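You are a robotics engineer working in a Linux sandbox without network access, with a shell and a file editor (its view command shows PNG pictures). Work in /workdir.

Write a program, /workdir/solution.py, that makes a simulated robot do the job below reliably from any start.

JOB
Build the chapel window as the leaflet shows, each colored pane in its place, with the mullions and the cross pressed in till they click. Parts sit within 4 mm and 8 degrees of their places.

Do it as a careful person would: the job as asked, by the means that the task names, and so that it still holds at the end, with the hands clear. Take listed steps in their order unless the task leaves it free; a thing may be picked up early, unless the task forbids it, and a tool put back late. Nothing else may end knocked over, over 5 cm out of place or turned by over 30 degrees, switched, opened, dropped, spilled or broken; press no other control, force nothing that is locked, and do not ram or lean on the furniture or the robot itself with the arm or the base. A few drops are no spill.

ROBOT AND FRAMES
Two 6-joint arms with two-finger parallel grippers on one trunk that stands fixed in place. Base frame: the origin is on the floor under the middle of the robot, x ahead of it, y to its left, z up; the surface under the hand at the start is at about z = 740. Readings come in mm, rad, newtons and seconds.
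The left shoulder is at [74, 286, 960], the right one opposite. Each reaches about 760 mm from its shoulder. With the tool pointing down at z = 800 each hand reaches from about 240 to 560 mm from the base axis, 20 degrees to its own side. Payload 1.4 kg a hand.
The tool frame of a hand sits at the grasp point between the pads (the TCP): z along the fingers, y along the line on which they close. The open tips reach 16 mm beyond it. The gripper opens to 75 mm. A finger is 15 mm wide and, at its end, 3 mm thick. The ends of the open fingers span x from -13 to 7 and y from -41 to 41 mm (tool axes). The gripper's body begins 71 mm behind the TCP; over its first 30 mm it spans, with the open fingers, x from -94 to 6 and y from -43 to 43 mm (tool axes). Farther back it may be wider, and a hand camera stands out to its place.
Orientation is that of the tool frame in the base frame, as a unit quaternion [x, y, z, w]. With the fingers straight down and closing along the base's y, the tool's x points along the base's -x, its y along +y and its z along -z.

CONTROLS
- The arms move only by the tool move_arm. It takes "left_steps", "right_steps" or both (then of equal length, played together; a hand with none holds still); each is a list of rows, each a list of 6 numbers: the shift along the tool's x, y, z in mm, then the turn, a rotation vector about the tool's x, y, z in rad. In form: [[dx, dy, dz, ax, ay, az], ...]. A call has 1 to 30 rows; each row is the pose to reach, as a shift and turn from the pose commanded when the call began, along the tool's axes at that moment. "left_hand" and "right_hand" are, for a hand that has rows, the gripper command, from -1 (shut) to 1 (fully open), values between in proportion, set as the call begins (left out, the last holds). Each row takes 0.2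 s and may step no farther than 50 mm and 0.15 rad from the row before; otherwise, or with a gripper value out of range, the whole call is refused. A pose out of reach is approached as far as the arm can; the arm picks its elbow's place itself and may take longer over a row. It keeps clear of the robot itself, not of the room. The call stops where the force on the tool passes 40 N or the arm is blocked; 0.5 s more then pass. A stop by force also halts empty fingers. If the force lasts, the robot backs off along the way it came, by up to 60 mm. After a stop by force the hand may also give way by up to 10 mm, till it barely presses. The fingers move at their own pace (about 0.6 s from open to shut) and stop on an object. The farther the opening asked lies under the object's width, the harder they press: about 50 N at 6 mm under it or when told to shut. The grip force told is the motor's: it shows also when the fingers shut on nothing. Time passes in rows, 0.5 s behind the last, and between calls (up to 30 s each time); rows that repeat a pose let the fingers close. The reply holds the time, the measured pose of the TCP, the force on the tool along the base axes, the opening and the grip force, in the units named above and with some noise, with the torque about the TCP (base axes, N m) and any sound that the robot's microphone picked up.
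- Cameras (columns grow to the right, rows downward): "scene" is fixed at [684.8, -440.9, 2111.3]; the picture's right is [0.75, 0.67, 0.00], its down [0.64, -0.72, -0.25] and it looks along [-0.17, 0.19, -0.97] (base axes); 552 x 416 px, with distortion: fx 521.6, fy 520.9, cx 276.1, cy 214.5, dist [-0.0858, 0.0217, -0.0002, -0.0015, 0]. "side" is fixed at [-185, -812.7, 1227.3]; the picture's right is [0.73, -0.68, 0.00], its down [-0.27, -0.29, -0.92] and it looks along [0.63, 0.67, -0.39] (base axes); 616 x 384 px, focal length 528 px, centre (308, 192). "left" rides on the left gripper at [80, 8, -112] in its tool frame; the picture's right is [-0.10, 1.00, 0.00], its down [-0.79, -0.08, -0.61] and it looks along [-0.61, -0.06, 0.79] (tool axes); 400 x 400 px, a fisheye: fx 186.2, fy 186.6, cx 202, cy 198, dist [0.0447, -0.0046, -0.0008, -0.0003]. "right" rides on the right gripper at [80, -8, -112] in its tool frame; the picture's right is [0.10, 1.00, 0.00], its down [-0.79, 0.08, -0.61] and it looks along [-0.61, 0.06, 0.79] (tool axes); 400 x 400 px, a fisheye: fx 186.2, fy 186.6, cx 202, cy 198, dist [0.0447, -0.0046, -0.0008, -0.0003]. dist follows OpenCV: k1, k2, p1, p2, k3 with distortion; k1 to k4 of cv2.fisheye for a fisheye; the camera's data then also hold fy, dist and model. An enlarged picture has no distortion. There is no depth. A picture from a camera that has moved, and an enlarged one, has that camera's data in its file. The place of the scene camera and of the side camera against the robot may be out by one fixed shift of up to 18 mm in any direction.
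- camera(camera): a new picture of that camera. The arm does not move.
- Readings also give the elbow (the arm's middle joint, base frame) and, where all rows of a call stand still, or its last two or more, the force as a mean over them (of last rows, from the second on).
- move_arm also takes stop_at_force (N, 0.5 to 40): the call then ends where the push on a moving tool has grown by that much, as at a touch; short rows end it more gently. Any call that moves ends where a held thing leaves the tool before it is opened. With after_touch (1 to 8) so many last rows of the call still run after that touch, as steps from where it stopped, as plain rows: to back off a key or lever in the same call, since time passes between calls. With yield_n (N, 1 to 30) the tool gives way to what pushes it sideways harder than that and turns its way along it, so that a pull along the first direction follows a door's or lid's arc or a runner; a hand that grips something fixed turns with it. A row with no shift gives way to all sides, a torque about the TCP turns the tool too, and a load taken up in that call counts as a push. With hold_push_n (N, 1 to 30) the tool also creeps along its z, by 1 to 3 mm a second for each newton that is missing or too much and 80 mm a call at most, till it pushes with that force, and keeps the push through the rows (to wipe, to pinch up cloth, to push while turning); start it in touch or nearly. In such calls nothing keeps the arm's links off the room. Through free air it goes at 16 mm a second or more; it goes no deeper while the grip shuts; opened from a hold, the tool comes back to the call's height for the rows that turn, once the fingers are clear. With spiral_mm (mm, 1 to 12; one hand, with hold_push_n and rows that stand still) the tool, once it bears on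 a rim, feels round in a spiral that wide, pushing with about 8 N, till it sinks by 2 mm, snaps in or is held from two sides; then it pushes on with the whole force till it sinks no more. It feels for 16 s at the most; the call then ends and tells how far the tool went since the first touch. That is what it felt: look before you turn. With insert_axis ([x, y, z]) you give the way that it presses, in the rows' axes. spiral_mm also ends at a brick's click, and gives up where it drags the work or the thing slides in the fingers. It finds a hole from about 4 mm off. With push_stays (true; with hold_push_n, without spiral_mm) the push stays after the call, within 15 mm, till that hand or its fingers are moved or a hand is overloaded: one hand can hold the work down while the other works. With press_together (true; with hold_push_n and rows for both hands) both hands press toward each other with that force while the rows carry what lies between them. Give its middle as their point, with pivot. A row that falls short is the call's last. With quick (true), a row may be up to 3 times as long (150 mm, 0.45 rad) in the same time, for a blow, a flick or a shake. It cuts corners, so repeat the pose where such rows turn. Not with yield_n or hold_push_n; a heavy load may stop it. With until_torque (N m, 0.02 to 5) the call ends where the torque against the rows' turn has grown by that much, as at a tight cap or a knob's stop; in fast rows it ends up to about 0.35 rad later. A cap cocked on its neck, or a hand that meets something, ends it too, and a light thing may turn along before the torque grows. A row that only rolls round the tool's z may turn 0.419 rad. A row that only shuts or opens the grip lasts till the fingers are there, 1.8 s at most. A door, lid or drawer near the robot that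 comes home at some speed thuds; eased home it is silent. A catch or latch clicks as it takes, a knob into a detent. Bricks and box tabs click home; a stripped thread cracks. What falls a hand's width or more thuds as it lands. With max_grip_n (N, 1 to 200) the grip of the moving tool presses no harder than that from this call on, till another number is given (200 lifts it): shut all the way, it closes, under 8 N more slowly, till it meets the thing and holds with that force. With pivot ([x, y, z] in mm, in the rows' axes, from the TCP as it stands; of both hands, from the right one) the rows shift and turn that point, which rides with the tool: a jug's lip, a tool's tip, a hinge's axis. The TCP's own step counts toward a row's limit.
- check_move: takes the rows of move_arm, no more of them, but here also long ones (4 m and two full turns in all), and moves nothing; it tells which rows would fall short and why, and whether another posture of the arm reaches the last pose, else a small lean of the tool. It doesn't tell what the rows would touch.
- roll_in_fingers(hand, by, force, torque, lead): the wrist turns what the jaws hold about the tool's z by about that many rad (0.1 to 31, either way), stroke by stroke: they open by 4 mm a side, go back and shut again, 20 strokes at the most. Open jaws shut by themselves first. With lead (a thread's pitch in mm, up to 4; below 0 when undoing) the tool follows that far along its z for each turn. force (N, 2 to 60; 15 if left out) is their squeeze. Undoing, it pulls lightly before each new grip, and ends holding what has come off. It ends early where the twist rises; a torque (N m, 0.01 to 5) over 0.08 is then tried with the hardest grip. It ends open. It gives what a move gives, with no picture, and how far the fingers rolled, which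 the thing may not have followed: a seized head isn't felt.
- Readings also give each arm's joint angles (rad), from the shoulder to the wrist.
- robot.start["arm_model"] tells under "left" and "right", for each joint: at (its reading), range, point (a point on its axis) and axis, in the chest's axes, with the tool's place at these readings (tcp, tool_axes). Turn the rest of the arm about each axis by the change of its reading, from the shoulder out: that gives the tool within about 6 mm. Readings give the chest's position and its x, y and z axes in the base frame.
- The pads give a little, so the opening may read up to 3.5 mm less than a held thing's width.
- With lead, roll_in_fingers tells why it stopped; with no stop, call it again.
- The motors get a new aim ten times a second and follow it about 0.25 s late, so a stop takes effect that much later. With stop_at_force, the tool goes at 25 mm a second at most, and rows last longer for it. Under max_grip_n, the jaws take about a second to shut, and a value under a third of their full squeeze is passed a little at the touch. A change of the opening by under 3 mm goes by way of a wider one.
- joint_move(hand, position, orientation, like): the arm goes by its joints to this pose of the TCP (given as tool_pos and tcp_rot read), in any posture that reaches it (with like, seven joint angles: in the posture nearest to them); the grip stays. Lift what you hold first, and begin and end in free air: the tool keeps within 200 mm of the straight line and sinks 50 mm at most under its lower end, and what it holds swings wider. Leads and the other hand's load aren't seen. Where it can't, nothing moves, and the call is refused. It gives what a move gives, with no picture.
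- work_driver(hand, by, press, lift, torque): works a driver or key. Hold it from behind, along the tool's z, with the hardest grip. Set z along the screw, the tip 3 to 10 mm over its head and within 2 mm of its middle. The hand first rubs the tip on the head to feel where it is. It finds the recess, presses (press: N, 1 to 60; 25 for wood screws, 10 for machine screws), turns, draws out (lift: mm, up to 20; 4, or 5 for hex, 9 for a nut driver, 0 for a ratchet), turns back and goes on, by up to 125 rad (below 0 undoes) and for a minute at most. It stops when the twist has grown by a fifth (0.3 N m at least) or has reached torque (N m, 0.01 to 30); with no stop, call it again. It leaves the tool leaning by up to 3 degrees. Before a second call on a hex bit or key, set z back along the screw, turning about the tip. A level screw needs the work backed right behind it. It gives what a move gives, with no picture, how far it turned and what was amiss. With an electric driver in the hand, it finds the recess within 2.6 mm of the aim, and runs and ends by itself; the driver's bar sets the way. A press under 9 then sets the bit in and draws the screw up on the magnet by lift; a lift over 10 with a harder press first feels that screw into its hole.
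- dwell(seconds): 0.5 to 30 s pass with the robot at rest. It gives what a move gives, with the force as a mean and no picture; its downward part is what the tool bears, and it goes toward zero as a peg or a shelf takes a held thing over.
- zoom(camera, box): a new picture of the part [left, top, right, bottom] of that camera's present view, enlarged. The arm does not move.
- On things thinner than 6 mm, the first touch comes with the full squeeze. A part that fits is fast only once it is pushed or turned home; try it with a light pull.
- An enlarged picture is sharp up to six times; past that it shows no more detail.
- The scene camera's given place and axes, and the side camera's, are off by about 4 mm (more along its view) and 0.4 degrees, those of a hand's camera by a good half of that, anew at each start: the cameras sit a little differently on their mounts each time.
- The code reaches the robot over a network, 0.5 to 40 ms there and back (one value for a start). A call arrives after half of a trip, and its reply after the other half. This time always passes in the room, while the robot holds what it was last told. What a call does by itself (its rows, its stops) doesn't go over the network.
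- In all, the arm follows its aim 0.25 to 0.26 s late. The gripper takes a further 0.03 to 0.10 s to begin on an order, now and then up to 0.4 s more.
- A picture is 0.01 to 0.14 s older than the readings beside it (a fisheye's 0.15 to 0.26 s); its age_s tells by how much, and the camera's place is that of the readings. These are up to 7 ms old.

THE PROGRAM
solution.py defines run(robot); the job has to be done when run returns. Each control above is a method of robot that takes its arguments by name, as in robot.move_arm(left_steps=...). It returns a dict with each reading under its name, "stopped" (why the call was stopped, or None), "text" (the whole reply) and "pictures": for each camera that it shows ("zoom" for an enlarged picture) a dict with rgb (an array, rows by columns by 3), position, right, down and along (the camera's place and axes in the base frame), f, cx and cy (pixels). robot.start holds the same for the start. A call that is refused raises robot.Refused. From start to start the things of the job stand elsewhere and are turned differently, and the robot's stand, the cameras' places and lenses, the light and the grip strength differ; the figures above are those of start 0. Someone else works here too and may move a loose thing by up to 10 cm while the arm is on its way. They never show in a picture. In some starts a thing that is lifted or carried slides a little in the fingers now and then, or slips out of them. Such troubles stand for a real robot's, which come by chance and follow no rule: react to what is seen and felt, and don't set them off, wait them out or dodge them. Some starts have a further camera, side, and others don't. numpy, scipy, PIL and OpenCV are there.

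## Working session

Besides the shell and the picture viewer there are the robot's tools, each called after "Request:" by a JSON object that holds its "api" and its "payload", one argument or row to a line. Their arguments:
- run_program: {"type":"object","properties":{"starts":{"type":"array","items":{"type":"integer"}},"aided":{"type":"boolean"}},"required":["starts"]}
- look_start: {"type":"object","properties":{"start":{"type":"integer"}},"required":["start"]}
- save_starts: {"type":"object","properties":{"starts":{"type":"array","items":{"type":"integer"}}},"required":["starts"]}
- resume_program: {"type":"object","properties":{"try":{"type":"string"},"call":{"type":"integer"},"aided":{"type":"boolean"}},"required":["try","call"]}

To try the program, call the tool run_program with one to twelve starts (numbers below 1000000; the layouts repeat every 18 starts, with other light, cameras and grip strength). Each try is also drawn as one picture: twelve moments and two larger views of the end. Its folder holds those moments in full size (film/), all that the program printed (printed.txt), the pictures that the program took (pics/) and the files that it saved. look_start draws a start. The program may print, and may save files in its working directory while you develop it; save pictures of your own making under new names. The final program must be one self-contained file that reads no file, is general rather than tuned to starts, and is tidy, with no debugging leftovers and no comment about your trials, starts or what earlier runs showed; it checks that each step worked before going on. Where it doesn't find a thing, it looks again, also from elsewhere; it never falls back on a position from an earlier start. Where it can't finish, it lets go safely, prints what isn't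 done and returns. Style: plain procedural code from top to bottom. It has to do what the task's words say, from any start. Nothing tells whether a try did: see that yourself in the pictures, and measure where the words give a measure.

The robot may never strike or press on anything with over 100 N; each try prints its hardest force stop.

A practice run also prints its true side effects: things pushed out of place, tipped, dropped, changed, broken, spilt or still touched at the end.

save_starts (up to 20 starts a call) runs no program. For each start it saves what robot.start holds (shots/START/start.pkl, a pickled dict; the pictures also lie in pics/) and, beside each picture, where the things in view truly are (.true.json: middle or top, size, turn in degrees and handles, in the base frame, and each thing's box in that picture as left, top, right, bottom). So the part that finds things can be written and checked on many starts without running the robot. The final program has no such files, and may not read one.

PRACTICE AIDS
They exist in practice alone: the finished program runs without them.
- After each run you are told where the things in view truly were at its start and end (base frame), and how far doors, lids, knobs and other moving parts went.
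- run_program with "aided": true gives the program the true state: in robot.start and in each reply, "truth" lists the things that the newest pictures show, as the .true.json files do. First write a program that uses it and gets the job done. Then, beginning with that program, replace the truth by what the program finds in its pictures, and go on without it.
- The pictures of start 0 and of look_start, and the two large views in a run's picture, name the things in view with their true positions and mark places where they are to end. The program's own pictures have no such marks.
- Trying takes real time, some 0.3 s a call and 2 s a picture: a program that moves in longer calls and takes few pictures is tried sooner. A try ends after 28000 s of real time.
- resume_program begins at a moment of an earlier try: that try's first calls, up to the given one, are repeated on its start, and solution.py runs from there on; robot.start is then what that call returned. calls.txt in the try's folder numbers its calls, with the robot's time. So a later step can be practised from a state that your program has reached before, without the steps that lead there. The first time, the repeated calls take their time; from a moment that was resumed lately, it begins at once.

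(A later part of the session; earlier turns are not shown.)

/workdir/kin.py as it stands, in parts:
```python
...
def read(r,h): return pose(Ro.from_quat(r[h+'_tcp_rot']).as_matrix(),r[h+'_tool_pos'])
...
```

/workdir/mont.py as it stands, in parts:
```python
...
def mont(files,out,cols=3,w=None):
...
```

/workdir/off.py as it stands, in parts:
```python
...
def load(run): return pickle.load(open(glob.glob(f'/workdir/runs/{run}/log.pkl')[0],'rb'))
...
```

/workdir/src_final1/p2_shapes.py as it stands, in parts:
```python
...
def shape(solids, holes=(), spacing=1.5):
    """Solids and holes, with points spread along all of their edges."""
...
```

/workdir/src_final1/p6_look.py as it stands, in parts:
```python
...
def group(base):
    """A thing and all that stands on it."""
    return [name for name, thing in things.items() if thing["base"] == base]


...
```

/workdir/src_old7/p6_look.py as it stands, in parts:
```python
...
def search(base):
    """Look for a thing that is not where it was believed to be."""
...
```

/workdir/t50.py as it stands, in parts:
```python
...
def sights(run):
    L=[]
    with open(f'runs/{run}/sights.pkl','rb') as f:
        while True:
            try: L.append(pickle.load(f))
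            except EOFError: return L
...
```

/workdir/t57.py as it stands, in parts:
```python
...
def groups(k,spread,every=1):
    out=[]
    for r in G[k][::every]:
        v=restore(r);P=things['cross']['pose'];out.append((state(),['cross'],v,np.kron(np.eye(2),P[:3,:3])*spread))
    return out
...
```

```bash
cd /workdir && ls runs/040_start200 runs/040_start200/film | head -40 && head -c 1200 runs/040_start200/calls.txt && for s in 200 201 202 203 204 205 206 207 208 209 210 211; do echo $s snaps $(grep -o snap runs/040_start$s/calls.txt | wc -l) pops $(grep -o pop runs/040_start$s/calls.txt | wc -l) thuds $(grep -o thud runs/040_start$s/calls.txt | wc -l) pics $(ls runs/040_start$s/pics | wc -l); done
```

```text
runs/040_start200:
calls.txt
film
film.png
pics
printed.txt
solution.py

runs/040_start200/film:
00_0s.png
01_48s.png
02_99s.png
03_144s.png
04_214s.png
05_296s.png
06_413s.png
07_578s.png
08_798s.png
09_937s.png
10_1095s.png
11_1281s.png
1 1.3 s joint_move
2 7.8 s move_arm
3 8.7 s move_arm
4 9.5 s joint_move
5 16.0 s move_arm
6 17.1 s move_arm
7 17.1 s camera
8 28.4 s move_arm
9 31.2 s move_arm
10 31.2 s camera
11 38.3 s move_arm
12 41.0 s move_arm
13 47.7 s move_arm
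14 48.8 s move_arm
15 48.8 s camera
16 55.8 s move_arm
17 56.7 s move_arm
18 63.4 s move_arm
19 64.5 s move_arm
20 64.5 s camera
21 71.6 s move_arm
22 72.5 s move_arm
23 79.2 s move_arm
24 82.2 s move_arm
25 82.2 s camera
26 89.2 s move_arm
27 91.9 s move_arm
28 98.5 s move_arm
29 99.7 s move_arm
30 99.7 s camera
31 103.4 s move_arm
32 103.4 s camera
33 106.5 s move_arm
34 106.5 s camera
35 112.3 s move_arm
36 119.0 s move_arm
37 119.9 s move_arm
38 119.9 s camera
39 128.0 s move_arm
40 128.9 s move_arm
41 135.2 s move_arm
42 135.2 s camera
43 137.3 s move_arm
44 140.1 s move_arm
45 140.1 s camera
46 142.2 s move_arm
47 144.1 s move_arm
48 146.0 s move_arm
49 148.0 s move_arm
50 149.9 s move_arm
51 151.4 s move_arm
52 154.3 s move_arm
53 154.4 s camera
54 154.4 s zoom
55 162.1 s move_arm
56 164.4 s move_arm
57 164.4 s camera
58 164.4 s zoom
59 167.8 s move_arm
60 169.8 s move_arm
61 171.7 s move_arm
62 173.6 s move_arm
63 173.7 s camera
64 173.7 s zoom200 snaps 0 pops 0 thuds 0 pics 454
201 snaps 0 pops 0 thuds 0 pics 726
202 snaps 0 pops 0 thuds 0 pics 552
203 snaps 0 pops 0 thuds 0 pics 542
204 snaps 0 pops 0 thuds 0 pics 568
205 snaps 0 pops 0 thuds 0 pics 562
206 snaps 0 pops 0 thuds 0 pics 496
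207 snaps 0 pops 0 thuds 0 pics 578
208 snaps 0 pops 0 thuds 0 pics 594
209 snaps 0 pops 0 thuds 0 pics 486
210 snaps 0 pops 0 thuds 0 pics 464
211 snaps 0 pops 0 thuds 0 pics 522
```

View /workdir/runs/040_start201/film.png

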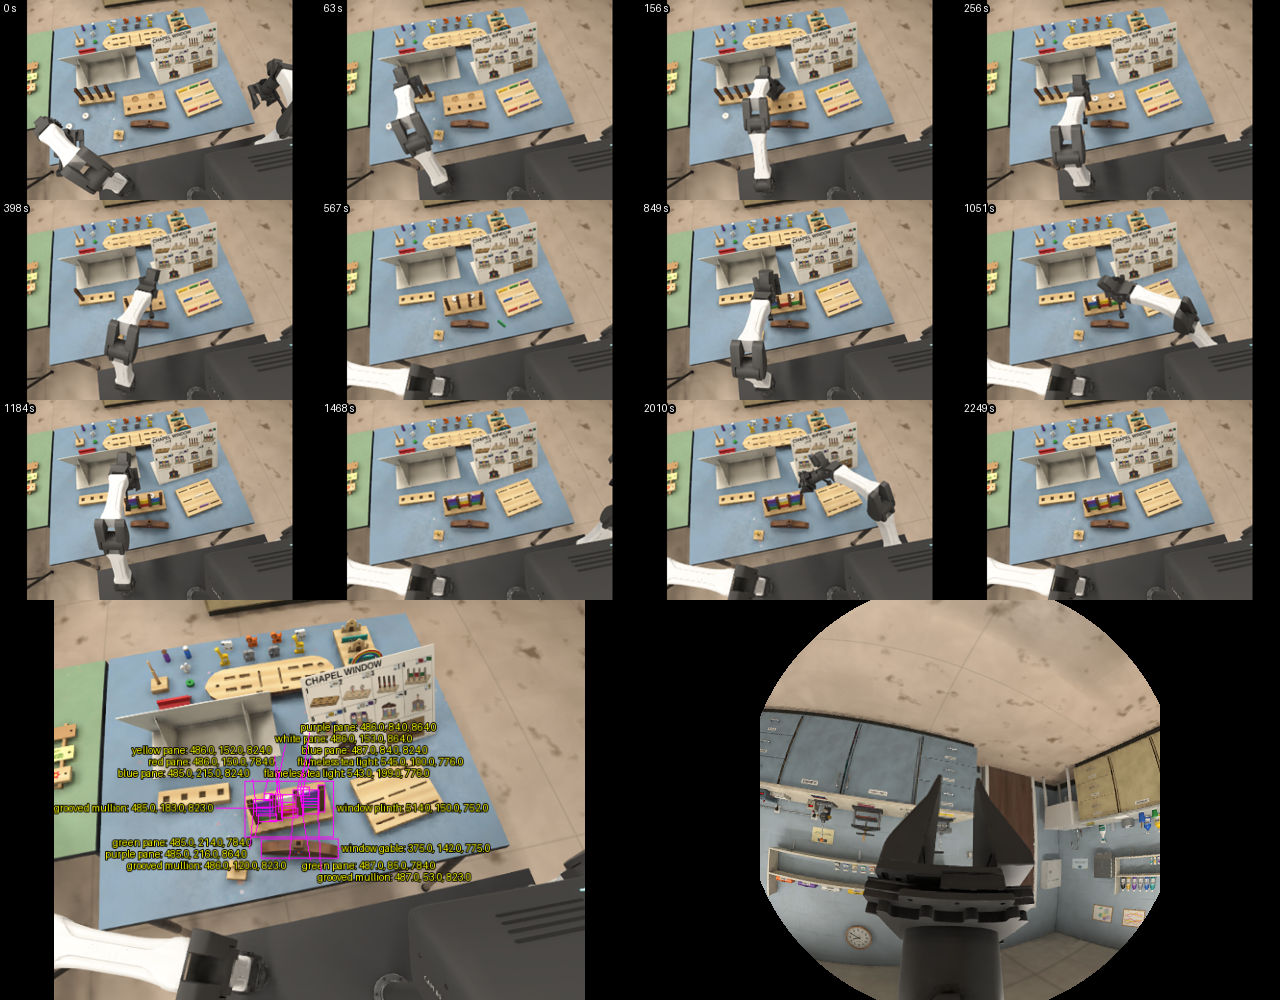

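```bash
cd /workdir && ls runs/040_start201/pics | grep png | tail -130 | tr '\n' ' '; cat mont.py | head -30; grep -n -v "move_arm$\|camera$\|zoom$" runs/040_start201/calls.txt | head -20
```

```text
581_right.png 592_left.png 596_left.png 602_left.png 603_zoom.png 605_left.png 606_zoom.png 614_left.png 615_zoom.png 620_left.png 621_zoom.png 622_scene.png 627_right.png 630_right.png 634_right.png 635_zoom.png 638_right.png 639_zoom.png 640_right.png 652_left.png 656_left.png 662_left.png 663_zoom.png 666_left.png 667_zoom.png 675_left.png 676_zoom.png 681_left.png 682_zoom.png 691_left.png 692_zoom.png 696_left.png 697_zoom.png 702_right.png 707_right.png 712_right.png 713_zoom.png 715_right.png 716_zoom.png 720_right.png 721_zoom.png 723_right.png 724_zoom.png 733_right.png 734_zoom.png 741_right.png 742_zoom.png 753_right.png 754_zoom.png 762_right.png 763_zoom.png 769_left.png 770_zoom.png 771_zoom.png 772_zoom.png 773_zoom.png 778_right.png 783_right.png 795_right.png 796_zoom.png 802_left.png 803_zoom.png 804_zoom.png 805_zoom.png 806_zoom.png 808_left.png 811_left.png 826_left.png 827_zoom.png 829_left.png 830_zoom.png 831_zoom.png 832_zoom.png 833_zoom.png 835_left.png 838_left.png 847_left.png 848_zoom.png 850_left.png 851_zoom.png 852_zoom.png 853_zoom.png 854_zoom.png 859_right.png 862_right.png 875_right.png 876_zoom.png 882_left.png 883_zoom.png 884_zoom.png 885_zoom.png 886_zoom.png 888_left.png 891_left.png 904_left.png 905_zoom.png 907_left.png 908_zoom.png 909_zoom.png 910_zoom.png 911_zoom.png 913_left.png 921_left.png 929_left.png 930_zoom.png 933_left.png 934_zoom.png 935_zoom.png 936_zoom.png 937_zoom.png 939_left.png 942_left.png 953_left.png 954_zoom.png 956_left.png 957_zoom.png 958_zoom.png 959_zoom.png 960_zoom.png 962_left.png 967_left.png 979_left.png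 980_zoom.png 983_left.png 984_zoom.png 985_zoom.png 986_zoom.png 987_zoom.png 991_left.png 996_left.png import sys,cv2,numpy as np
def mont(files,out,cols=3,w=None):
    ims=[cv2.imread(f) if isinstance(f,str) else f for f in files]
    if w: ims=[cv2.resize(i,(w,int(i.shape[0]*w/i.shape[1])),interpolation=cv2.INTER_CUBIC if w>i.shape[1] else cv2.INTER_AREA) for i in ims]
    H=max(i.shape[0] for i in ims);W=max(i.shape[1] for i in ims)
    rows=(len(ims)+cols-1)//cols
    M=np.zeros((rows*H,cols*W,3),np.uint8)
    for k,i in enumerate(ims):
        M[k//cols*H:k//cols*H+i.shape[0],k%cols*W:k%cols*W+i.shape[1]]=i
    cv2.imwrite(out,M)
if __name__=='__main__':
    mont(sys.argv[4:],sys.argv[1],int(sys.argv[2]),int(sys.argv[3]) or None)
1:1 1.1 s joint_move
4:4 9.4 s joint_move
```

```bash
cd /workdir/runs/040_start201/pics && python3 /workdir/mont.py /workdir/v/a.png 4 400 733_right.png 734_zoom.png 741_right.png 742_zoom.png 753_right.png 754_zoom.png 762_right.png 763_zoom.png 769_left.png 770_zoom.png 771_zoom.png 772_zoom.png && python3 /workdir/mont.py /workdir/v/b.png 4 400 802_left.png 803_zoom.png 804_zoom.png 805_zoom.png 806_zoom.png 808_left.png 826_left.png 827_zoom.png 983_left.png 984_zoom.png 985_zoom.png 986_zoom.png; ls | grep png | grep "^1[01][0-9][0-9]_" | tr '\n' ' '
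```

```text
1008_left.png 1009_zoom.png 1011_left.png 1012_zoom.png 1013_zoom.png 1014_zoom.png 1015_zoom.png 1017_left.png 1020_left.png 1029_left.png 1030_zoom.png 1032_left.png 1033_zoom.png 1034_zoom.png 1035_zoom.png 1036_zoom.png 1042_right.png 1047_right.png 1061_right.png 1062_zoom.png 1067_left.png 1068_zoom.png 1069_zoom.png 1070_zoom.png 1071_zoom.png 1073_left.png 1077_left.png 1091_left.png 1092_zoom.png 1096_left.png 1097_zoom.png 1098_zoom.png 1099_zoom.png 1100_zoom.png 1102_left.png 1105_left.png 1113_left.png 1114_zoom.png 1116_left.png 1117_zoom.png 1118_zoom.png 1119_zoom.png 1120_zoom.png 1122_left.png 1126_left.png 1139_left.png 1140_zoom.png 1142_left.png 1143_zoom.png 1144_zoom.png 1145_zoom.png 1146_zoom.png 1148_left.png 1151_left.png 1161_left.png 1162_zoom.png 
```

View /workdir/v/a.png

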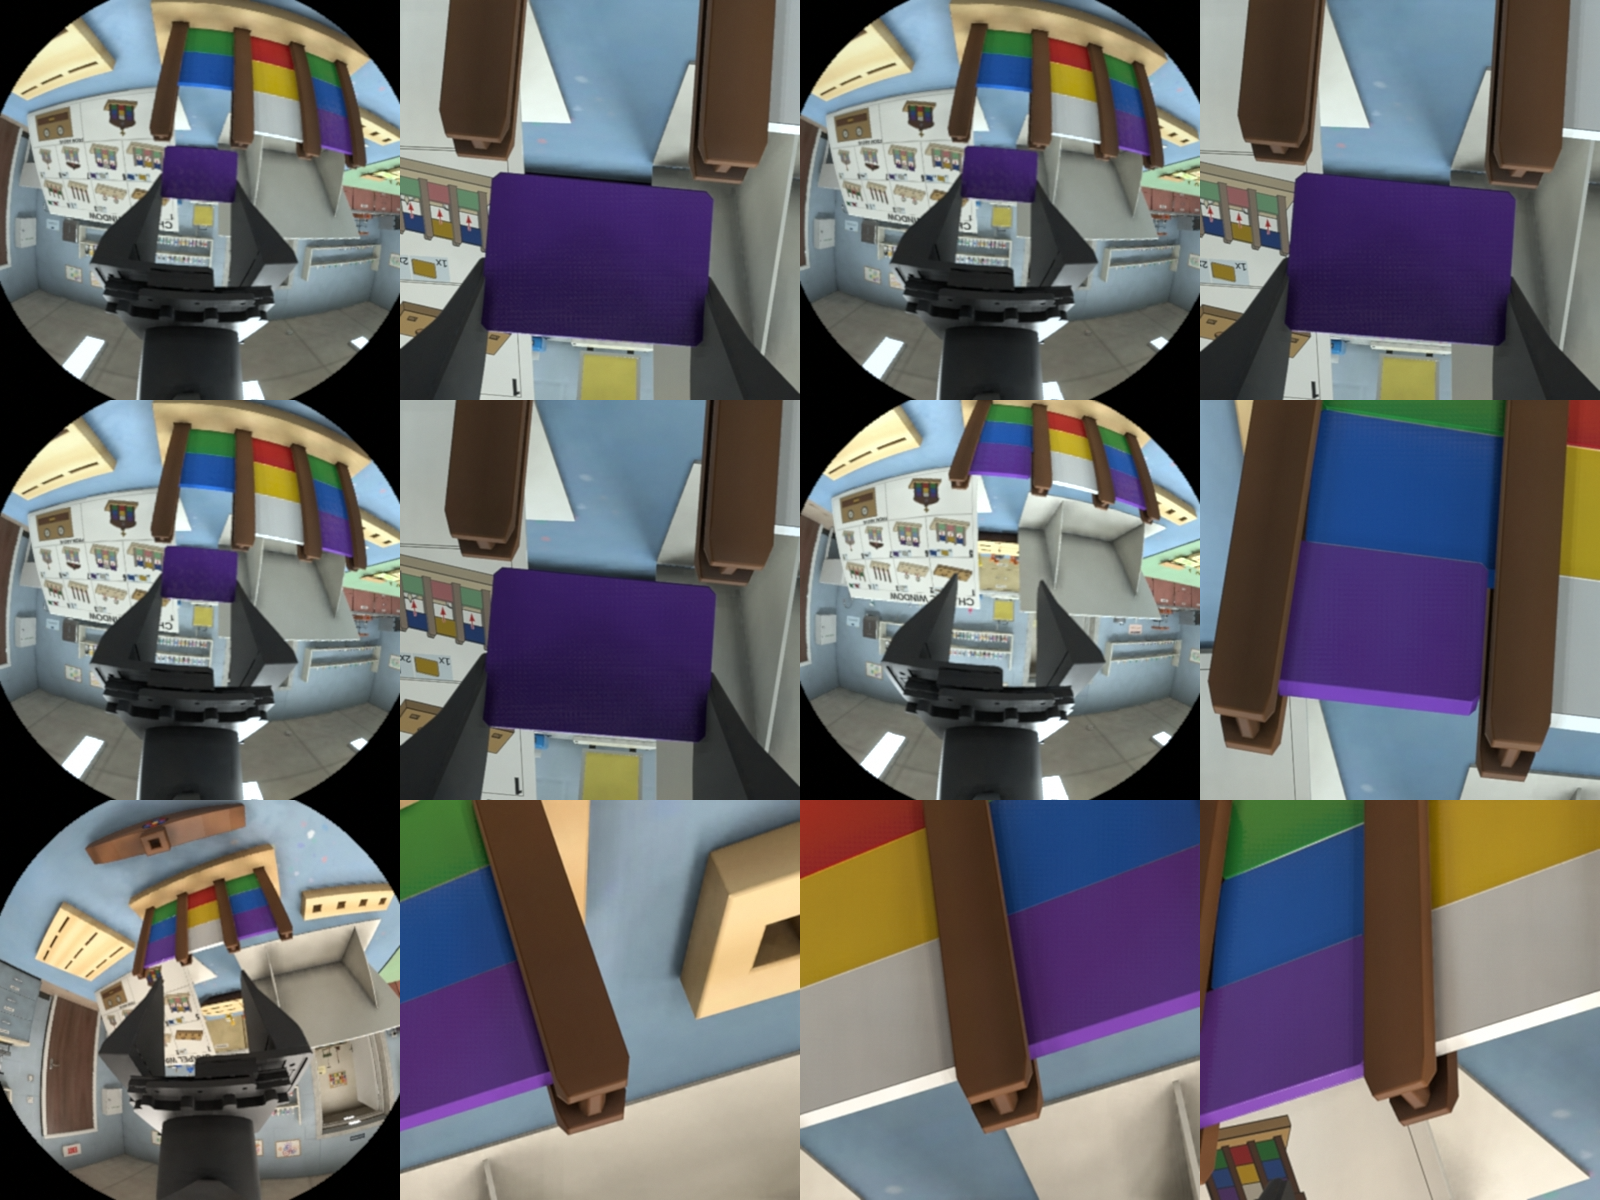

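View /workdir/v/b.png

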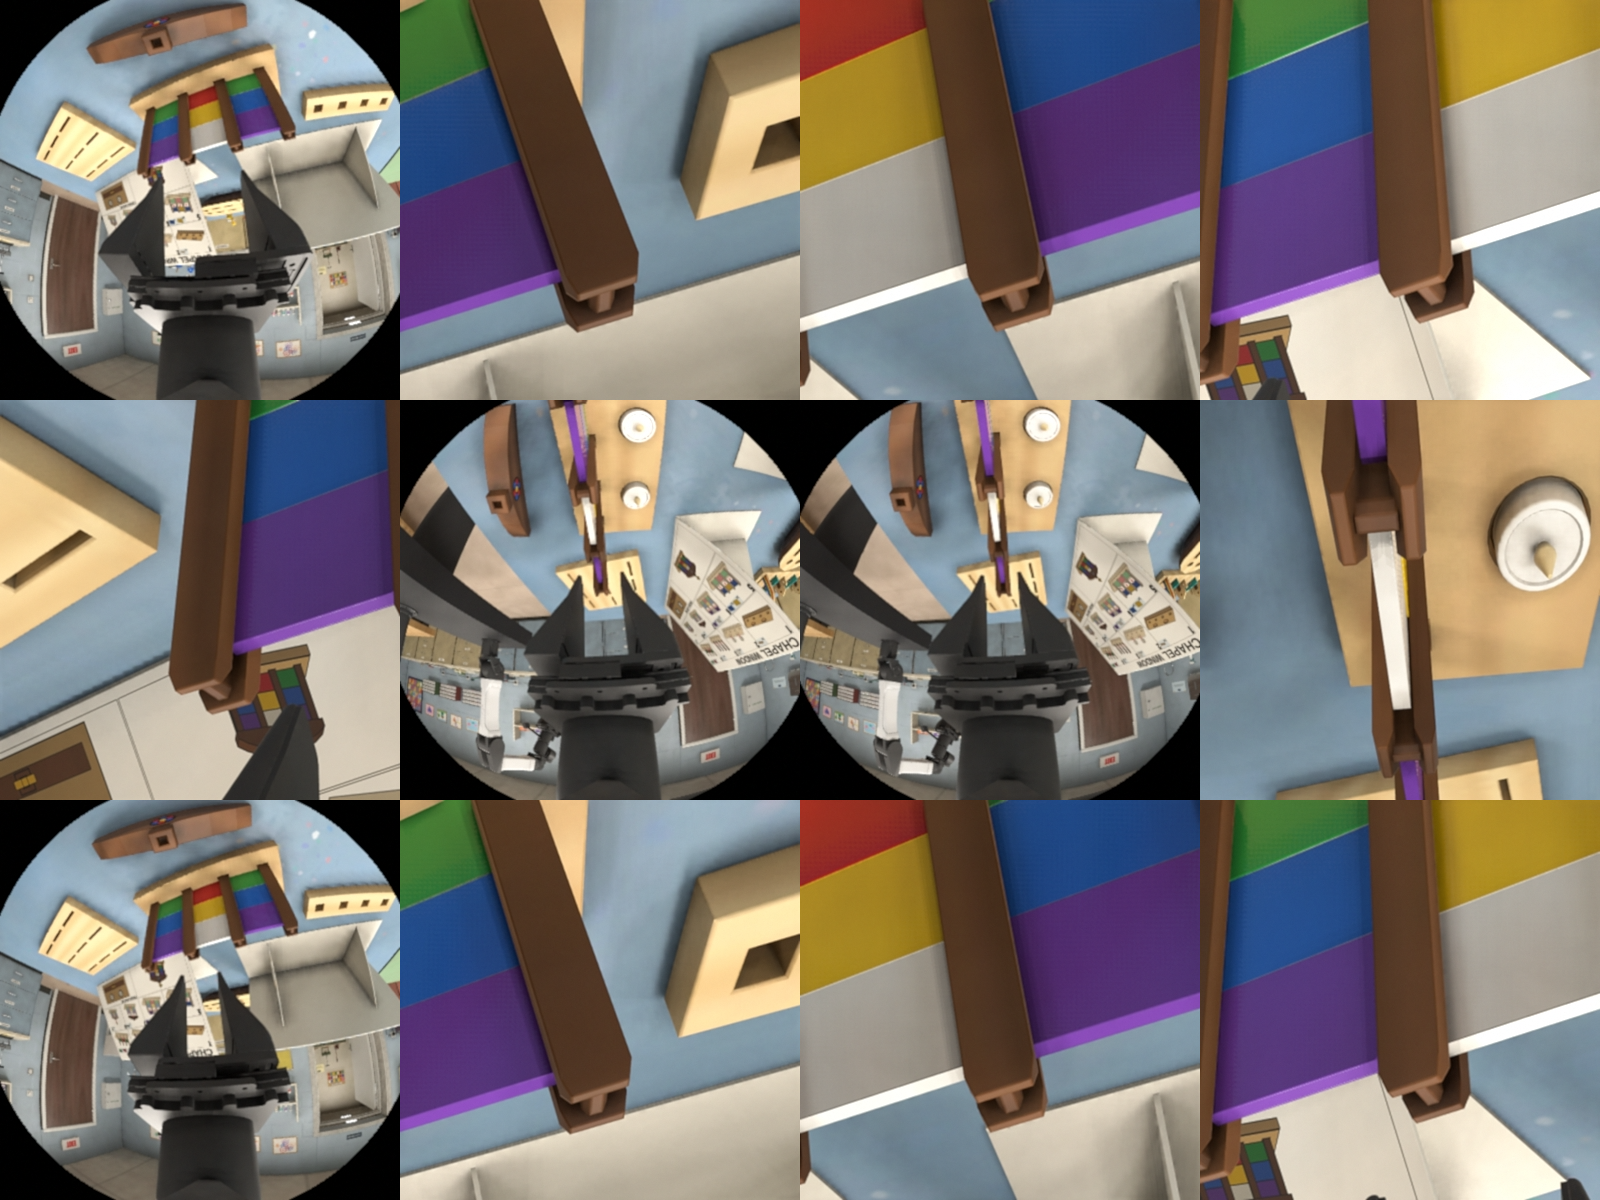

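```bash
cd /workdir && cat > t73.py <<'E'
import sys,glob,cv2,numpy as np
from mont import mont
run=sys.argv[1];ims=[]
for d in sorted(glob.glob(f'runs/{run}_start*')):
    zs=sorted(glob.glob(d+'/pics/*_zoom.png'),key=lambda f:int(f.split('/')[-1].split('_')[0]))
    im=cv2.resize(cv2.imread(zs[-1]),(300,300))
    cv2.putText(im,d[-3:],(4,22),0,0.8,(0,0,255),2);ims.append(im)
mont(ims,'v/a.png',4)
ims=[]
for d in sorted(glob.glob(f'runs/{run}_start*')):
    f=sorted(glob.glob(d+'/film/11_*.png'))[0];im=cv2.imread(f)
    h,w=im.shape[:2]
    im=im[int(h*.2):int(h*.85),int(w*.15):int(w*.8)]
    im=cv2.resize(im,(500,380),interpolation=cv2.INTER_CUBIC)
    cv2.putText(im,d[-3:],(4,22),0,0.8,(0,0,255),2);ims.append(im)
mont(ims,'v/b.png',4)
E
python3 t73.py 040
```

```text
(no output)
```

View /workdir/v/a.png

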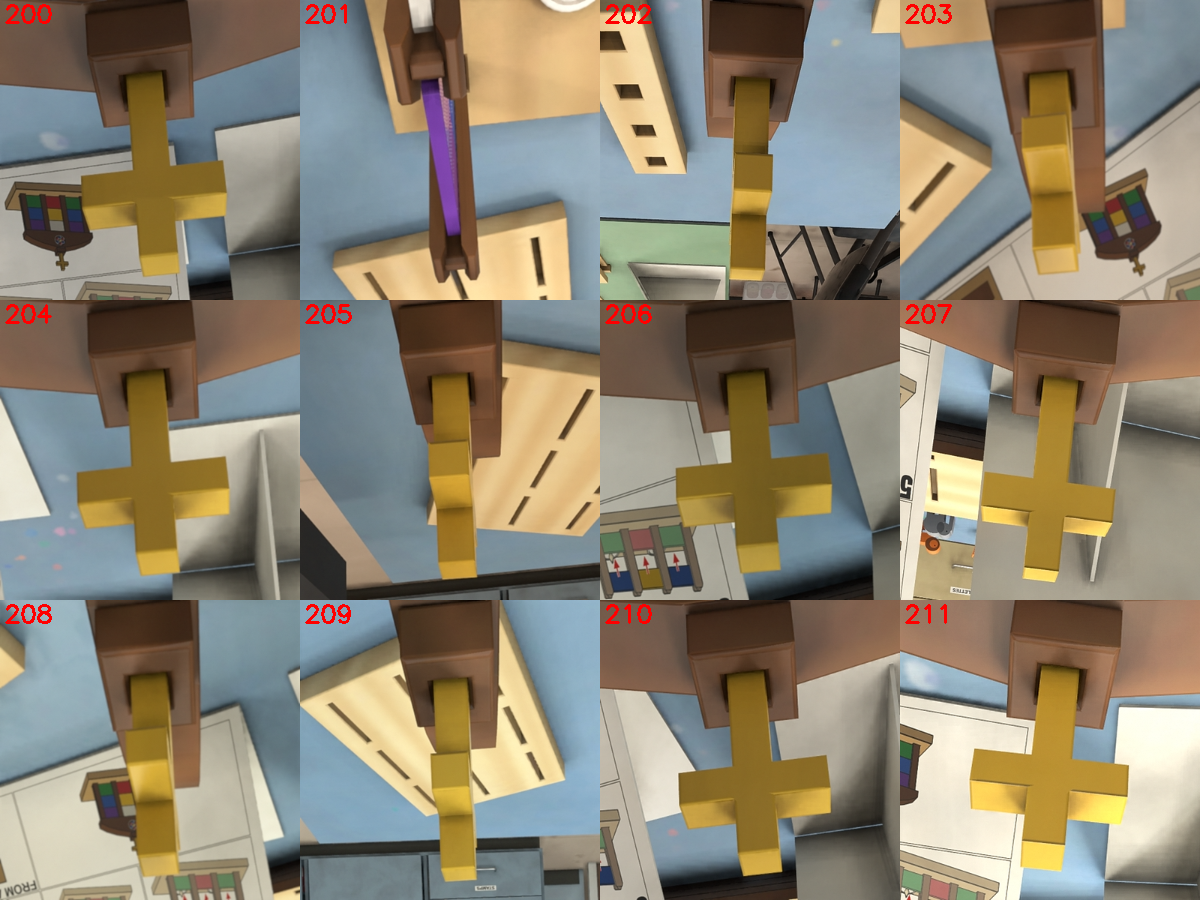

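View /workdir/v/b.png

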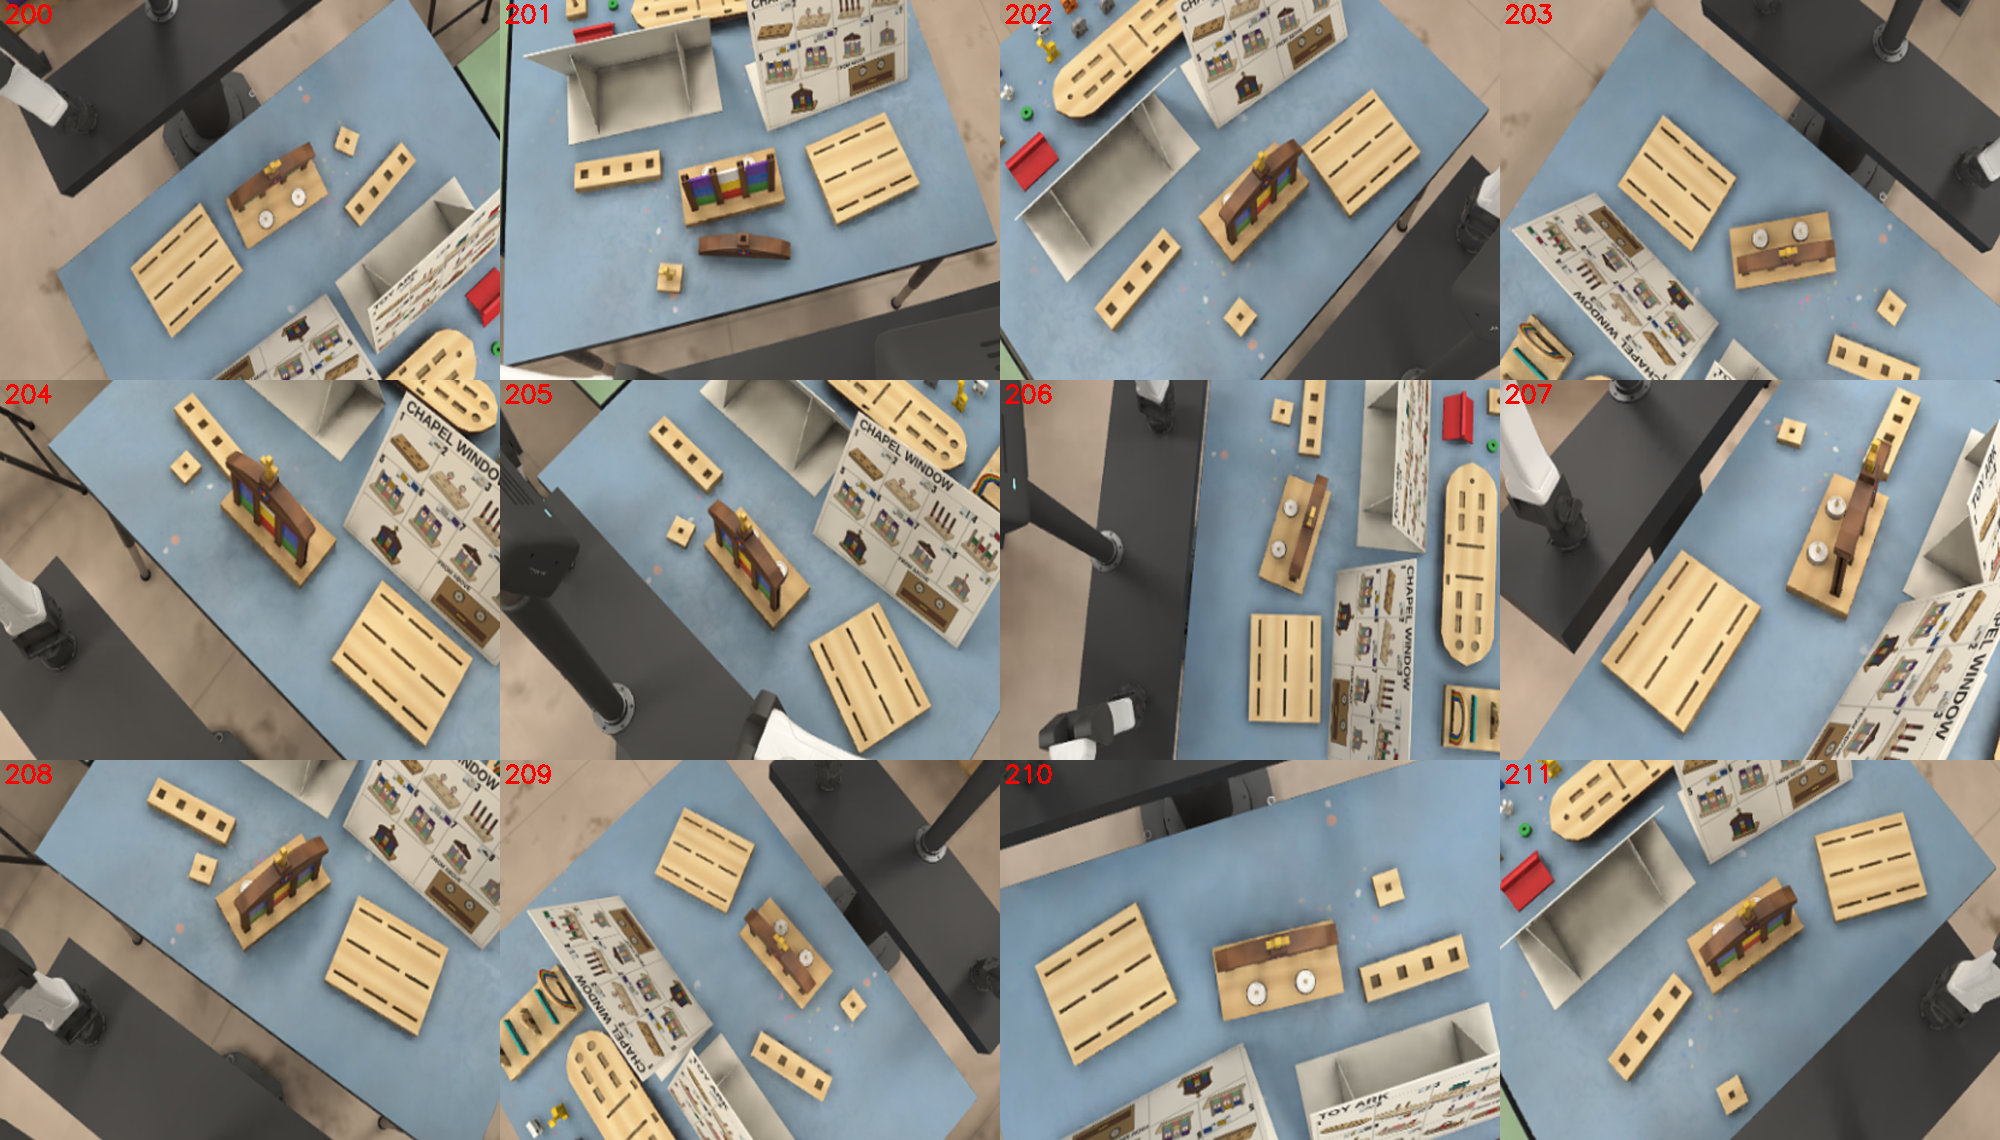

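```bash
cd /workdir && cat > t74.py <<'E'
import glob,re,sys
for run in sys.argv[1:]:
  for f in sorted(glob.glob(f'runs/{run}_start*/dev.txt')):
    L=open(f).read().split('\n');blocks=[];cur=None
    for l in L:
        if '=====' in l: cur=[l];blocks.append(cur)
        elif cur is not None: cur.append(l)
    for b in blocks:
        if 'pane' not in b[0]: continue
        txt='\n'.join(b)
        rounds=len(re.findall(r'\] dip',txt))
        if 'pop' not in txt and rounds<=5: continue
        s=[]
        for l in b:
            if '] dip' in l:
                m=re.search(r'\[ *([-\d.]+) +([-\d.]+) +([-\d.]+) *\] tilt',l);s.append(m.group(3) if m else '?')
            elif 'pop' in l: s.append('POP')
            elif 'look' in l and s and s[-1]!='|': s.append('|')
            elif 'let go' in l:
                m=re.search(r'\[ *([-\d.]+) +([-\d.]+) +([-\d.]+) *\] tilt',l);s.append('go(%s,%s)'%m.groups()[:2] if m else 'go')
            elif 'loosest' in l:
                s.append(' '.join('%s:%s,%s'%m for m in re.findall(r"\('(\d)', array\(\[ *([-\d.]+) *, +([-\d.]+) *,",l) if abs(float(m[1]))+abs(float(m[2]))>1.5))
            elif 'TROUBLE' in l: s.append('TROUBLE')
        print(f.split('/')[1],b[0].split()[5],b[0].split('plinth')[-1][:20],' '.join(s))
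E
python3 t74.py 036 039
```

```text
036_start66 purple  left 56 tilt 16 cos -1.1 go(-0.9,0.3) POP 1:0.7,9.
036_start67 green  right 56 tilt 24 co 0.5 -0.2 POP -4.5 go(0.7,-0.7) 
036_start71 green  right 56 tilt 24 co POP -4.3 go(0.1,-0.9) 
036_start75 purple  left 56 tilt 48 cos POP -5. go(-0.5,-0.6) 
036_start87 red  right 5 tilt 32 cos POP -4.4 go(-0.2,-0.8) 
036_start87 green  right 5 tilt 44 cos 1.8 0.6 -0.4 -1. go(-0.8,0.3) POP 
039_start100 blue  right 56 tilt 44 co 0.4 -1.6 -1.8 POP -3. go(-1.6,0.3) 
039_start104 green  right 56 tilt 32 co -0.5 -1.3 -1.4 POP -5.7 go(-0.2,0.4) 
039_start104 red  right 56 tilt 36 co POP -1. -1. -1.3 POP -5.7 go(0.3,-0.1) 
039_start104 blue  right 56 tilt 32 co 0.6 -1. -1.1 POP -6. go(0.2,0.6) 
039_start104 purple  right 56 tilt 44 co -0.7 -0.7 -1.2 POP -7.5 go(-0.9,0.5) 4:-1.6,2.5
039_start106 purple  right 56 tilt 48 co 1.8 1.5 1.3 -0.3 -0.6 | 4. 1.2 1.1 -1.9 go(0.2,-0.)
039_start109 green  right 5 tilt 44 cos -0.4 -0.7 -0.9 -1.3 POP -7.5 go(-0.9,0.1) 
039_start109 blue  right 56 tilt 44 co 2.1 -0.6 -0.7 -0.7 -0.7 | -0.1 -0.2 -0.7 -0.8 -0.8 | 0.2 -0.1 -2.4 go(0.7,-0.7)
039_start110 blue  right 56 tilt 48 co -1.7 -1.8 go(0.8,0.2) POP 
039_start112 green  right 56 tilt 40 co 0. -0. -0.3 POP -6.1 go(0.9,-0.3) 
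039_start112 blue  right 56 tilt 44 co 1.6 -1.6 -1.7 POP -6.7 go(-0.1,-0.2) 
039_start113 blue  right 56 tilt 44 co 1.4 -1.2 POP -1.5 POP -4.5 go(-0.9,0.8) 3:0.5,-1.1
039_start114 red  left 56 tilt 48 cos -5. go(-2.1,-0.2) POP 
039_start115 blue  right 56 tilt 36 co 3.5 -0.1 -0.3 POP -4.3 go(0.1,-0.7) 1:-0.1,1.8
039_start115 yellow  right 56 tilt 24 co POP -4. go(1.3,0.1) 
039_start115 blue  right 5 tilt 24 cos 0.7 -1.5 POP -3.2 go(0.4,0.4) 
039_start116 yellow  left 56 tilt 24 cos -0.7 -3.2 go(-0.1,-0.2) POP 
039_start116 blue  left 56 tilt 16 cos -0.2 -0.4 POP -6.6 go(0.7,0.4) 
039_start116 purple  right 56 tilt 44 co 2.8 2. 0.6 -0.3 POP -5.7 go(-0.1,0.2) 2:0.6,1.
```

```bash
cd /workdir && cat t63.py | head -50; python3 - <<'E'
import pickle
f=open('/workdir/runs/039_start104/sights.pkl','rb');S=[]
while True:
    try:S.append(pickle.load(f))
    except EOFError:break
s=[s for s in S if s['held'] and 'pane' in s['held']][3]
print([t for t in s['truth'] if 'plinth' in t['name'] or 'green' in t['name']])
E
```

```text
# panes: dips, pops, and the true error at the last look
exec(open('t56.py').read().split("def episodes")[0]+"def error"+open('t56.py').read().split("def error")[1].split("def replay")[0])
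import re
rows=[]
for d in sorted(glob.glob('runs/%s*'%sys.argv[1])):
    S=[s for s in recs(d) if s['held'] and s['base']=='plinth' and s['ok'] and s['n']==2];cur=None
    for l in open(d+'/dev.txt'):
        m=re.match(r'\[(\d+) \d+s\] +(.*)',l)
        if not m: continue
        c,t=int(m[1]),m[2]
        if t.startswith('====='): cur=dict(run=d[-2:],head=t,dips=[],pops=0,c=c) if 'pane' in t and 'plinth' in t else None
        if not cur: continue
        if t.startswith('dip'): cur['dips'].append([float(x) for x in re.search(r'\[(.*?)\]',t)[1].split()]);cur.setdefault('first',c)
        if 'pop' in t and '!!' in t: cur['pops']+=t.count('pop')
        if t.startswith(('PUT','TROUBLE')):
            s=[s for s in S if cur['c']<s['call']<=cur.get('first',0)]
            if s and cur['dips']:
                s=s[-1];tool=tool_at(s['hand'],s['read']+s['after'])
                e=error(s,inverse(tool_at(s['hand'],s['read']+s['before']))@s['part']['pose']) if 0 else error(s,inverse(tool)@s['part']['pose'])
                away=s['P1'][:3,:3].T@unit(np.r_[(s['part']['pose'][:3,3]-s['eye'][:3,3])[:2],0])
                ep=None if e is None else e[0]*away+e[1]*np.cross([0,0,1],away)+[0,0,e[2]]
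                h=cur['head'].split();rows.append((cur['run'],cur['c'],h[-5],h[-3],cur['pops'],t[:3],e,ep,cur['dips']))
            cur=None
for r in rows:
    if r[4] or len(r[8])>1 or r[5]!='PUT' or len(sys.argv)>2: print(*r[:6],'err',None if r[6] is None else (r[6].round(1).tolist(),r[7].round(1).tolist()),r[8])
for w in ('56','5'):
    E=np.array([r[6] for r in rows if r[6] is not None and r[2]==w]);print(w,len(E),'pops',sum(r[4]>0 for r in rows if r[2]==w),'of',sum(r[2]==w for r in rows),E.mean(0),E.std(0))
print('first dip depth',np.round(np.percentile([r[8][0][2] for r in rows],[0,10,25,50,75,90,100]),1))
[{'name': 'window plinth', 'centre': [469.0, -16.0, 752.0], 'size': [250.0, 125.0, 24.0], 'yaw': 102.0, 'tilt': 0, 'foot_top_z': [740.0, 764.0]}, {'name': 'green pane', 'centre': [510.0, -72.0, 784.0], 'size': [56.0, 5.0, 40.0], 'yaw': -78.0, 'tilt': 0, 'foot_top_z': [764.0, 804.0]}, {'name': 'green pane', 'centre': [522.0, -341.0, 766.0], 'size': [56.0, 5.0, 40.0], 'yaw': -77.0, 'tilt': 0, 'foot_top_z': [746.0, 786.0]}]
```

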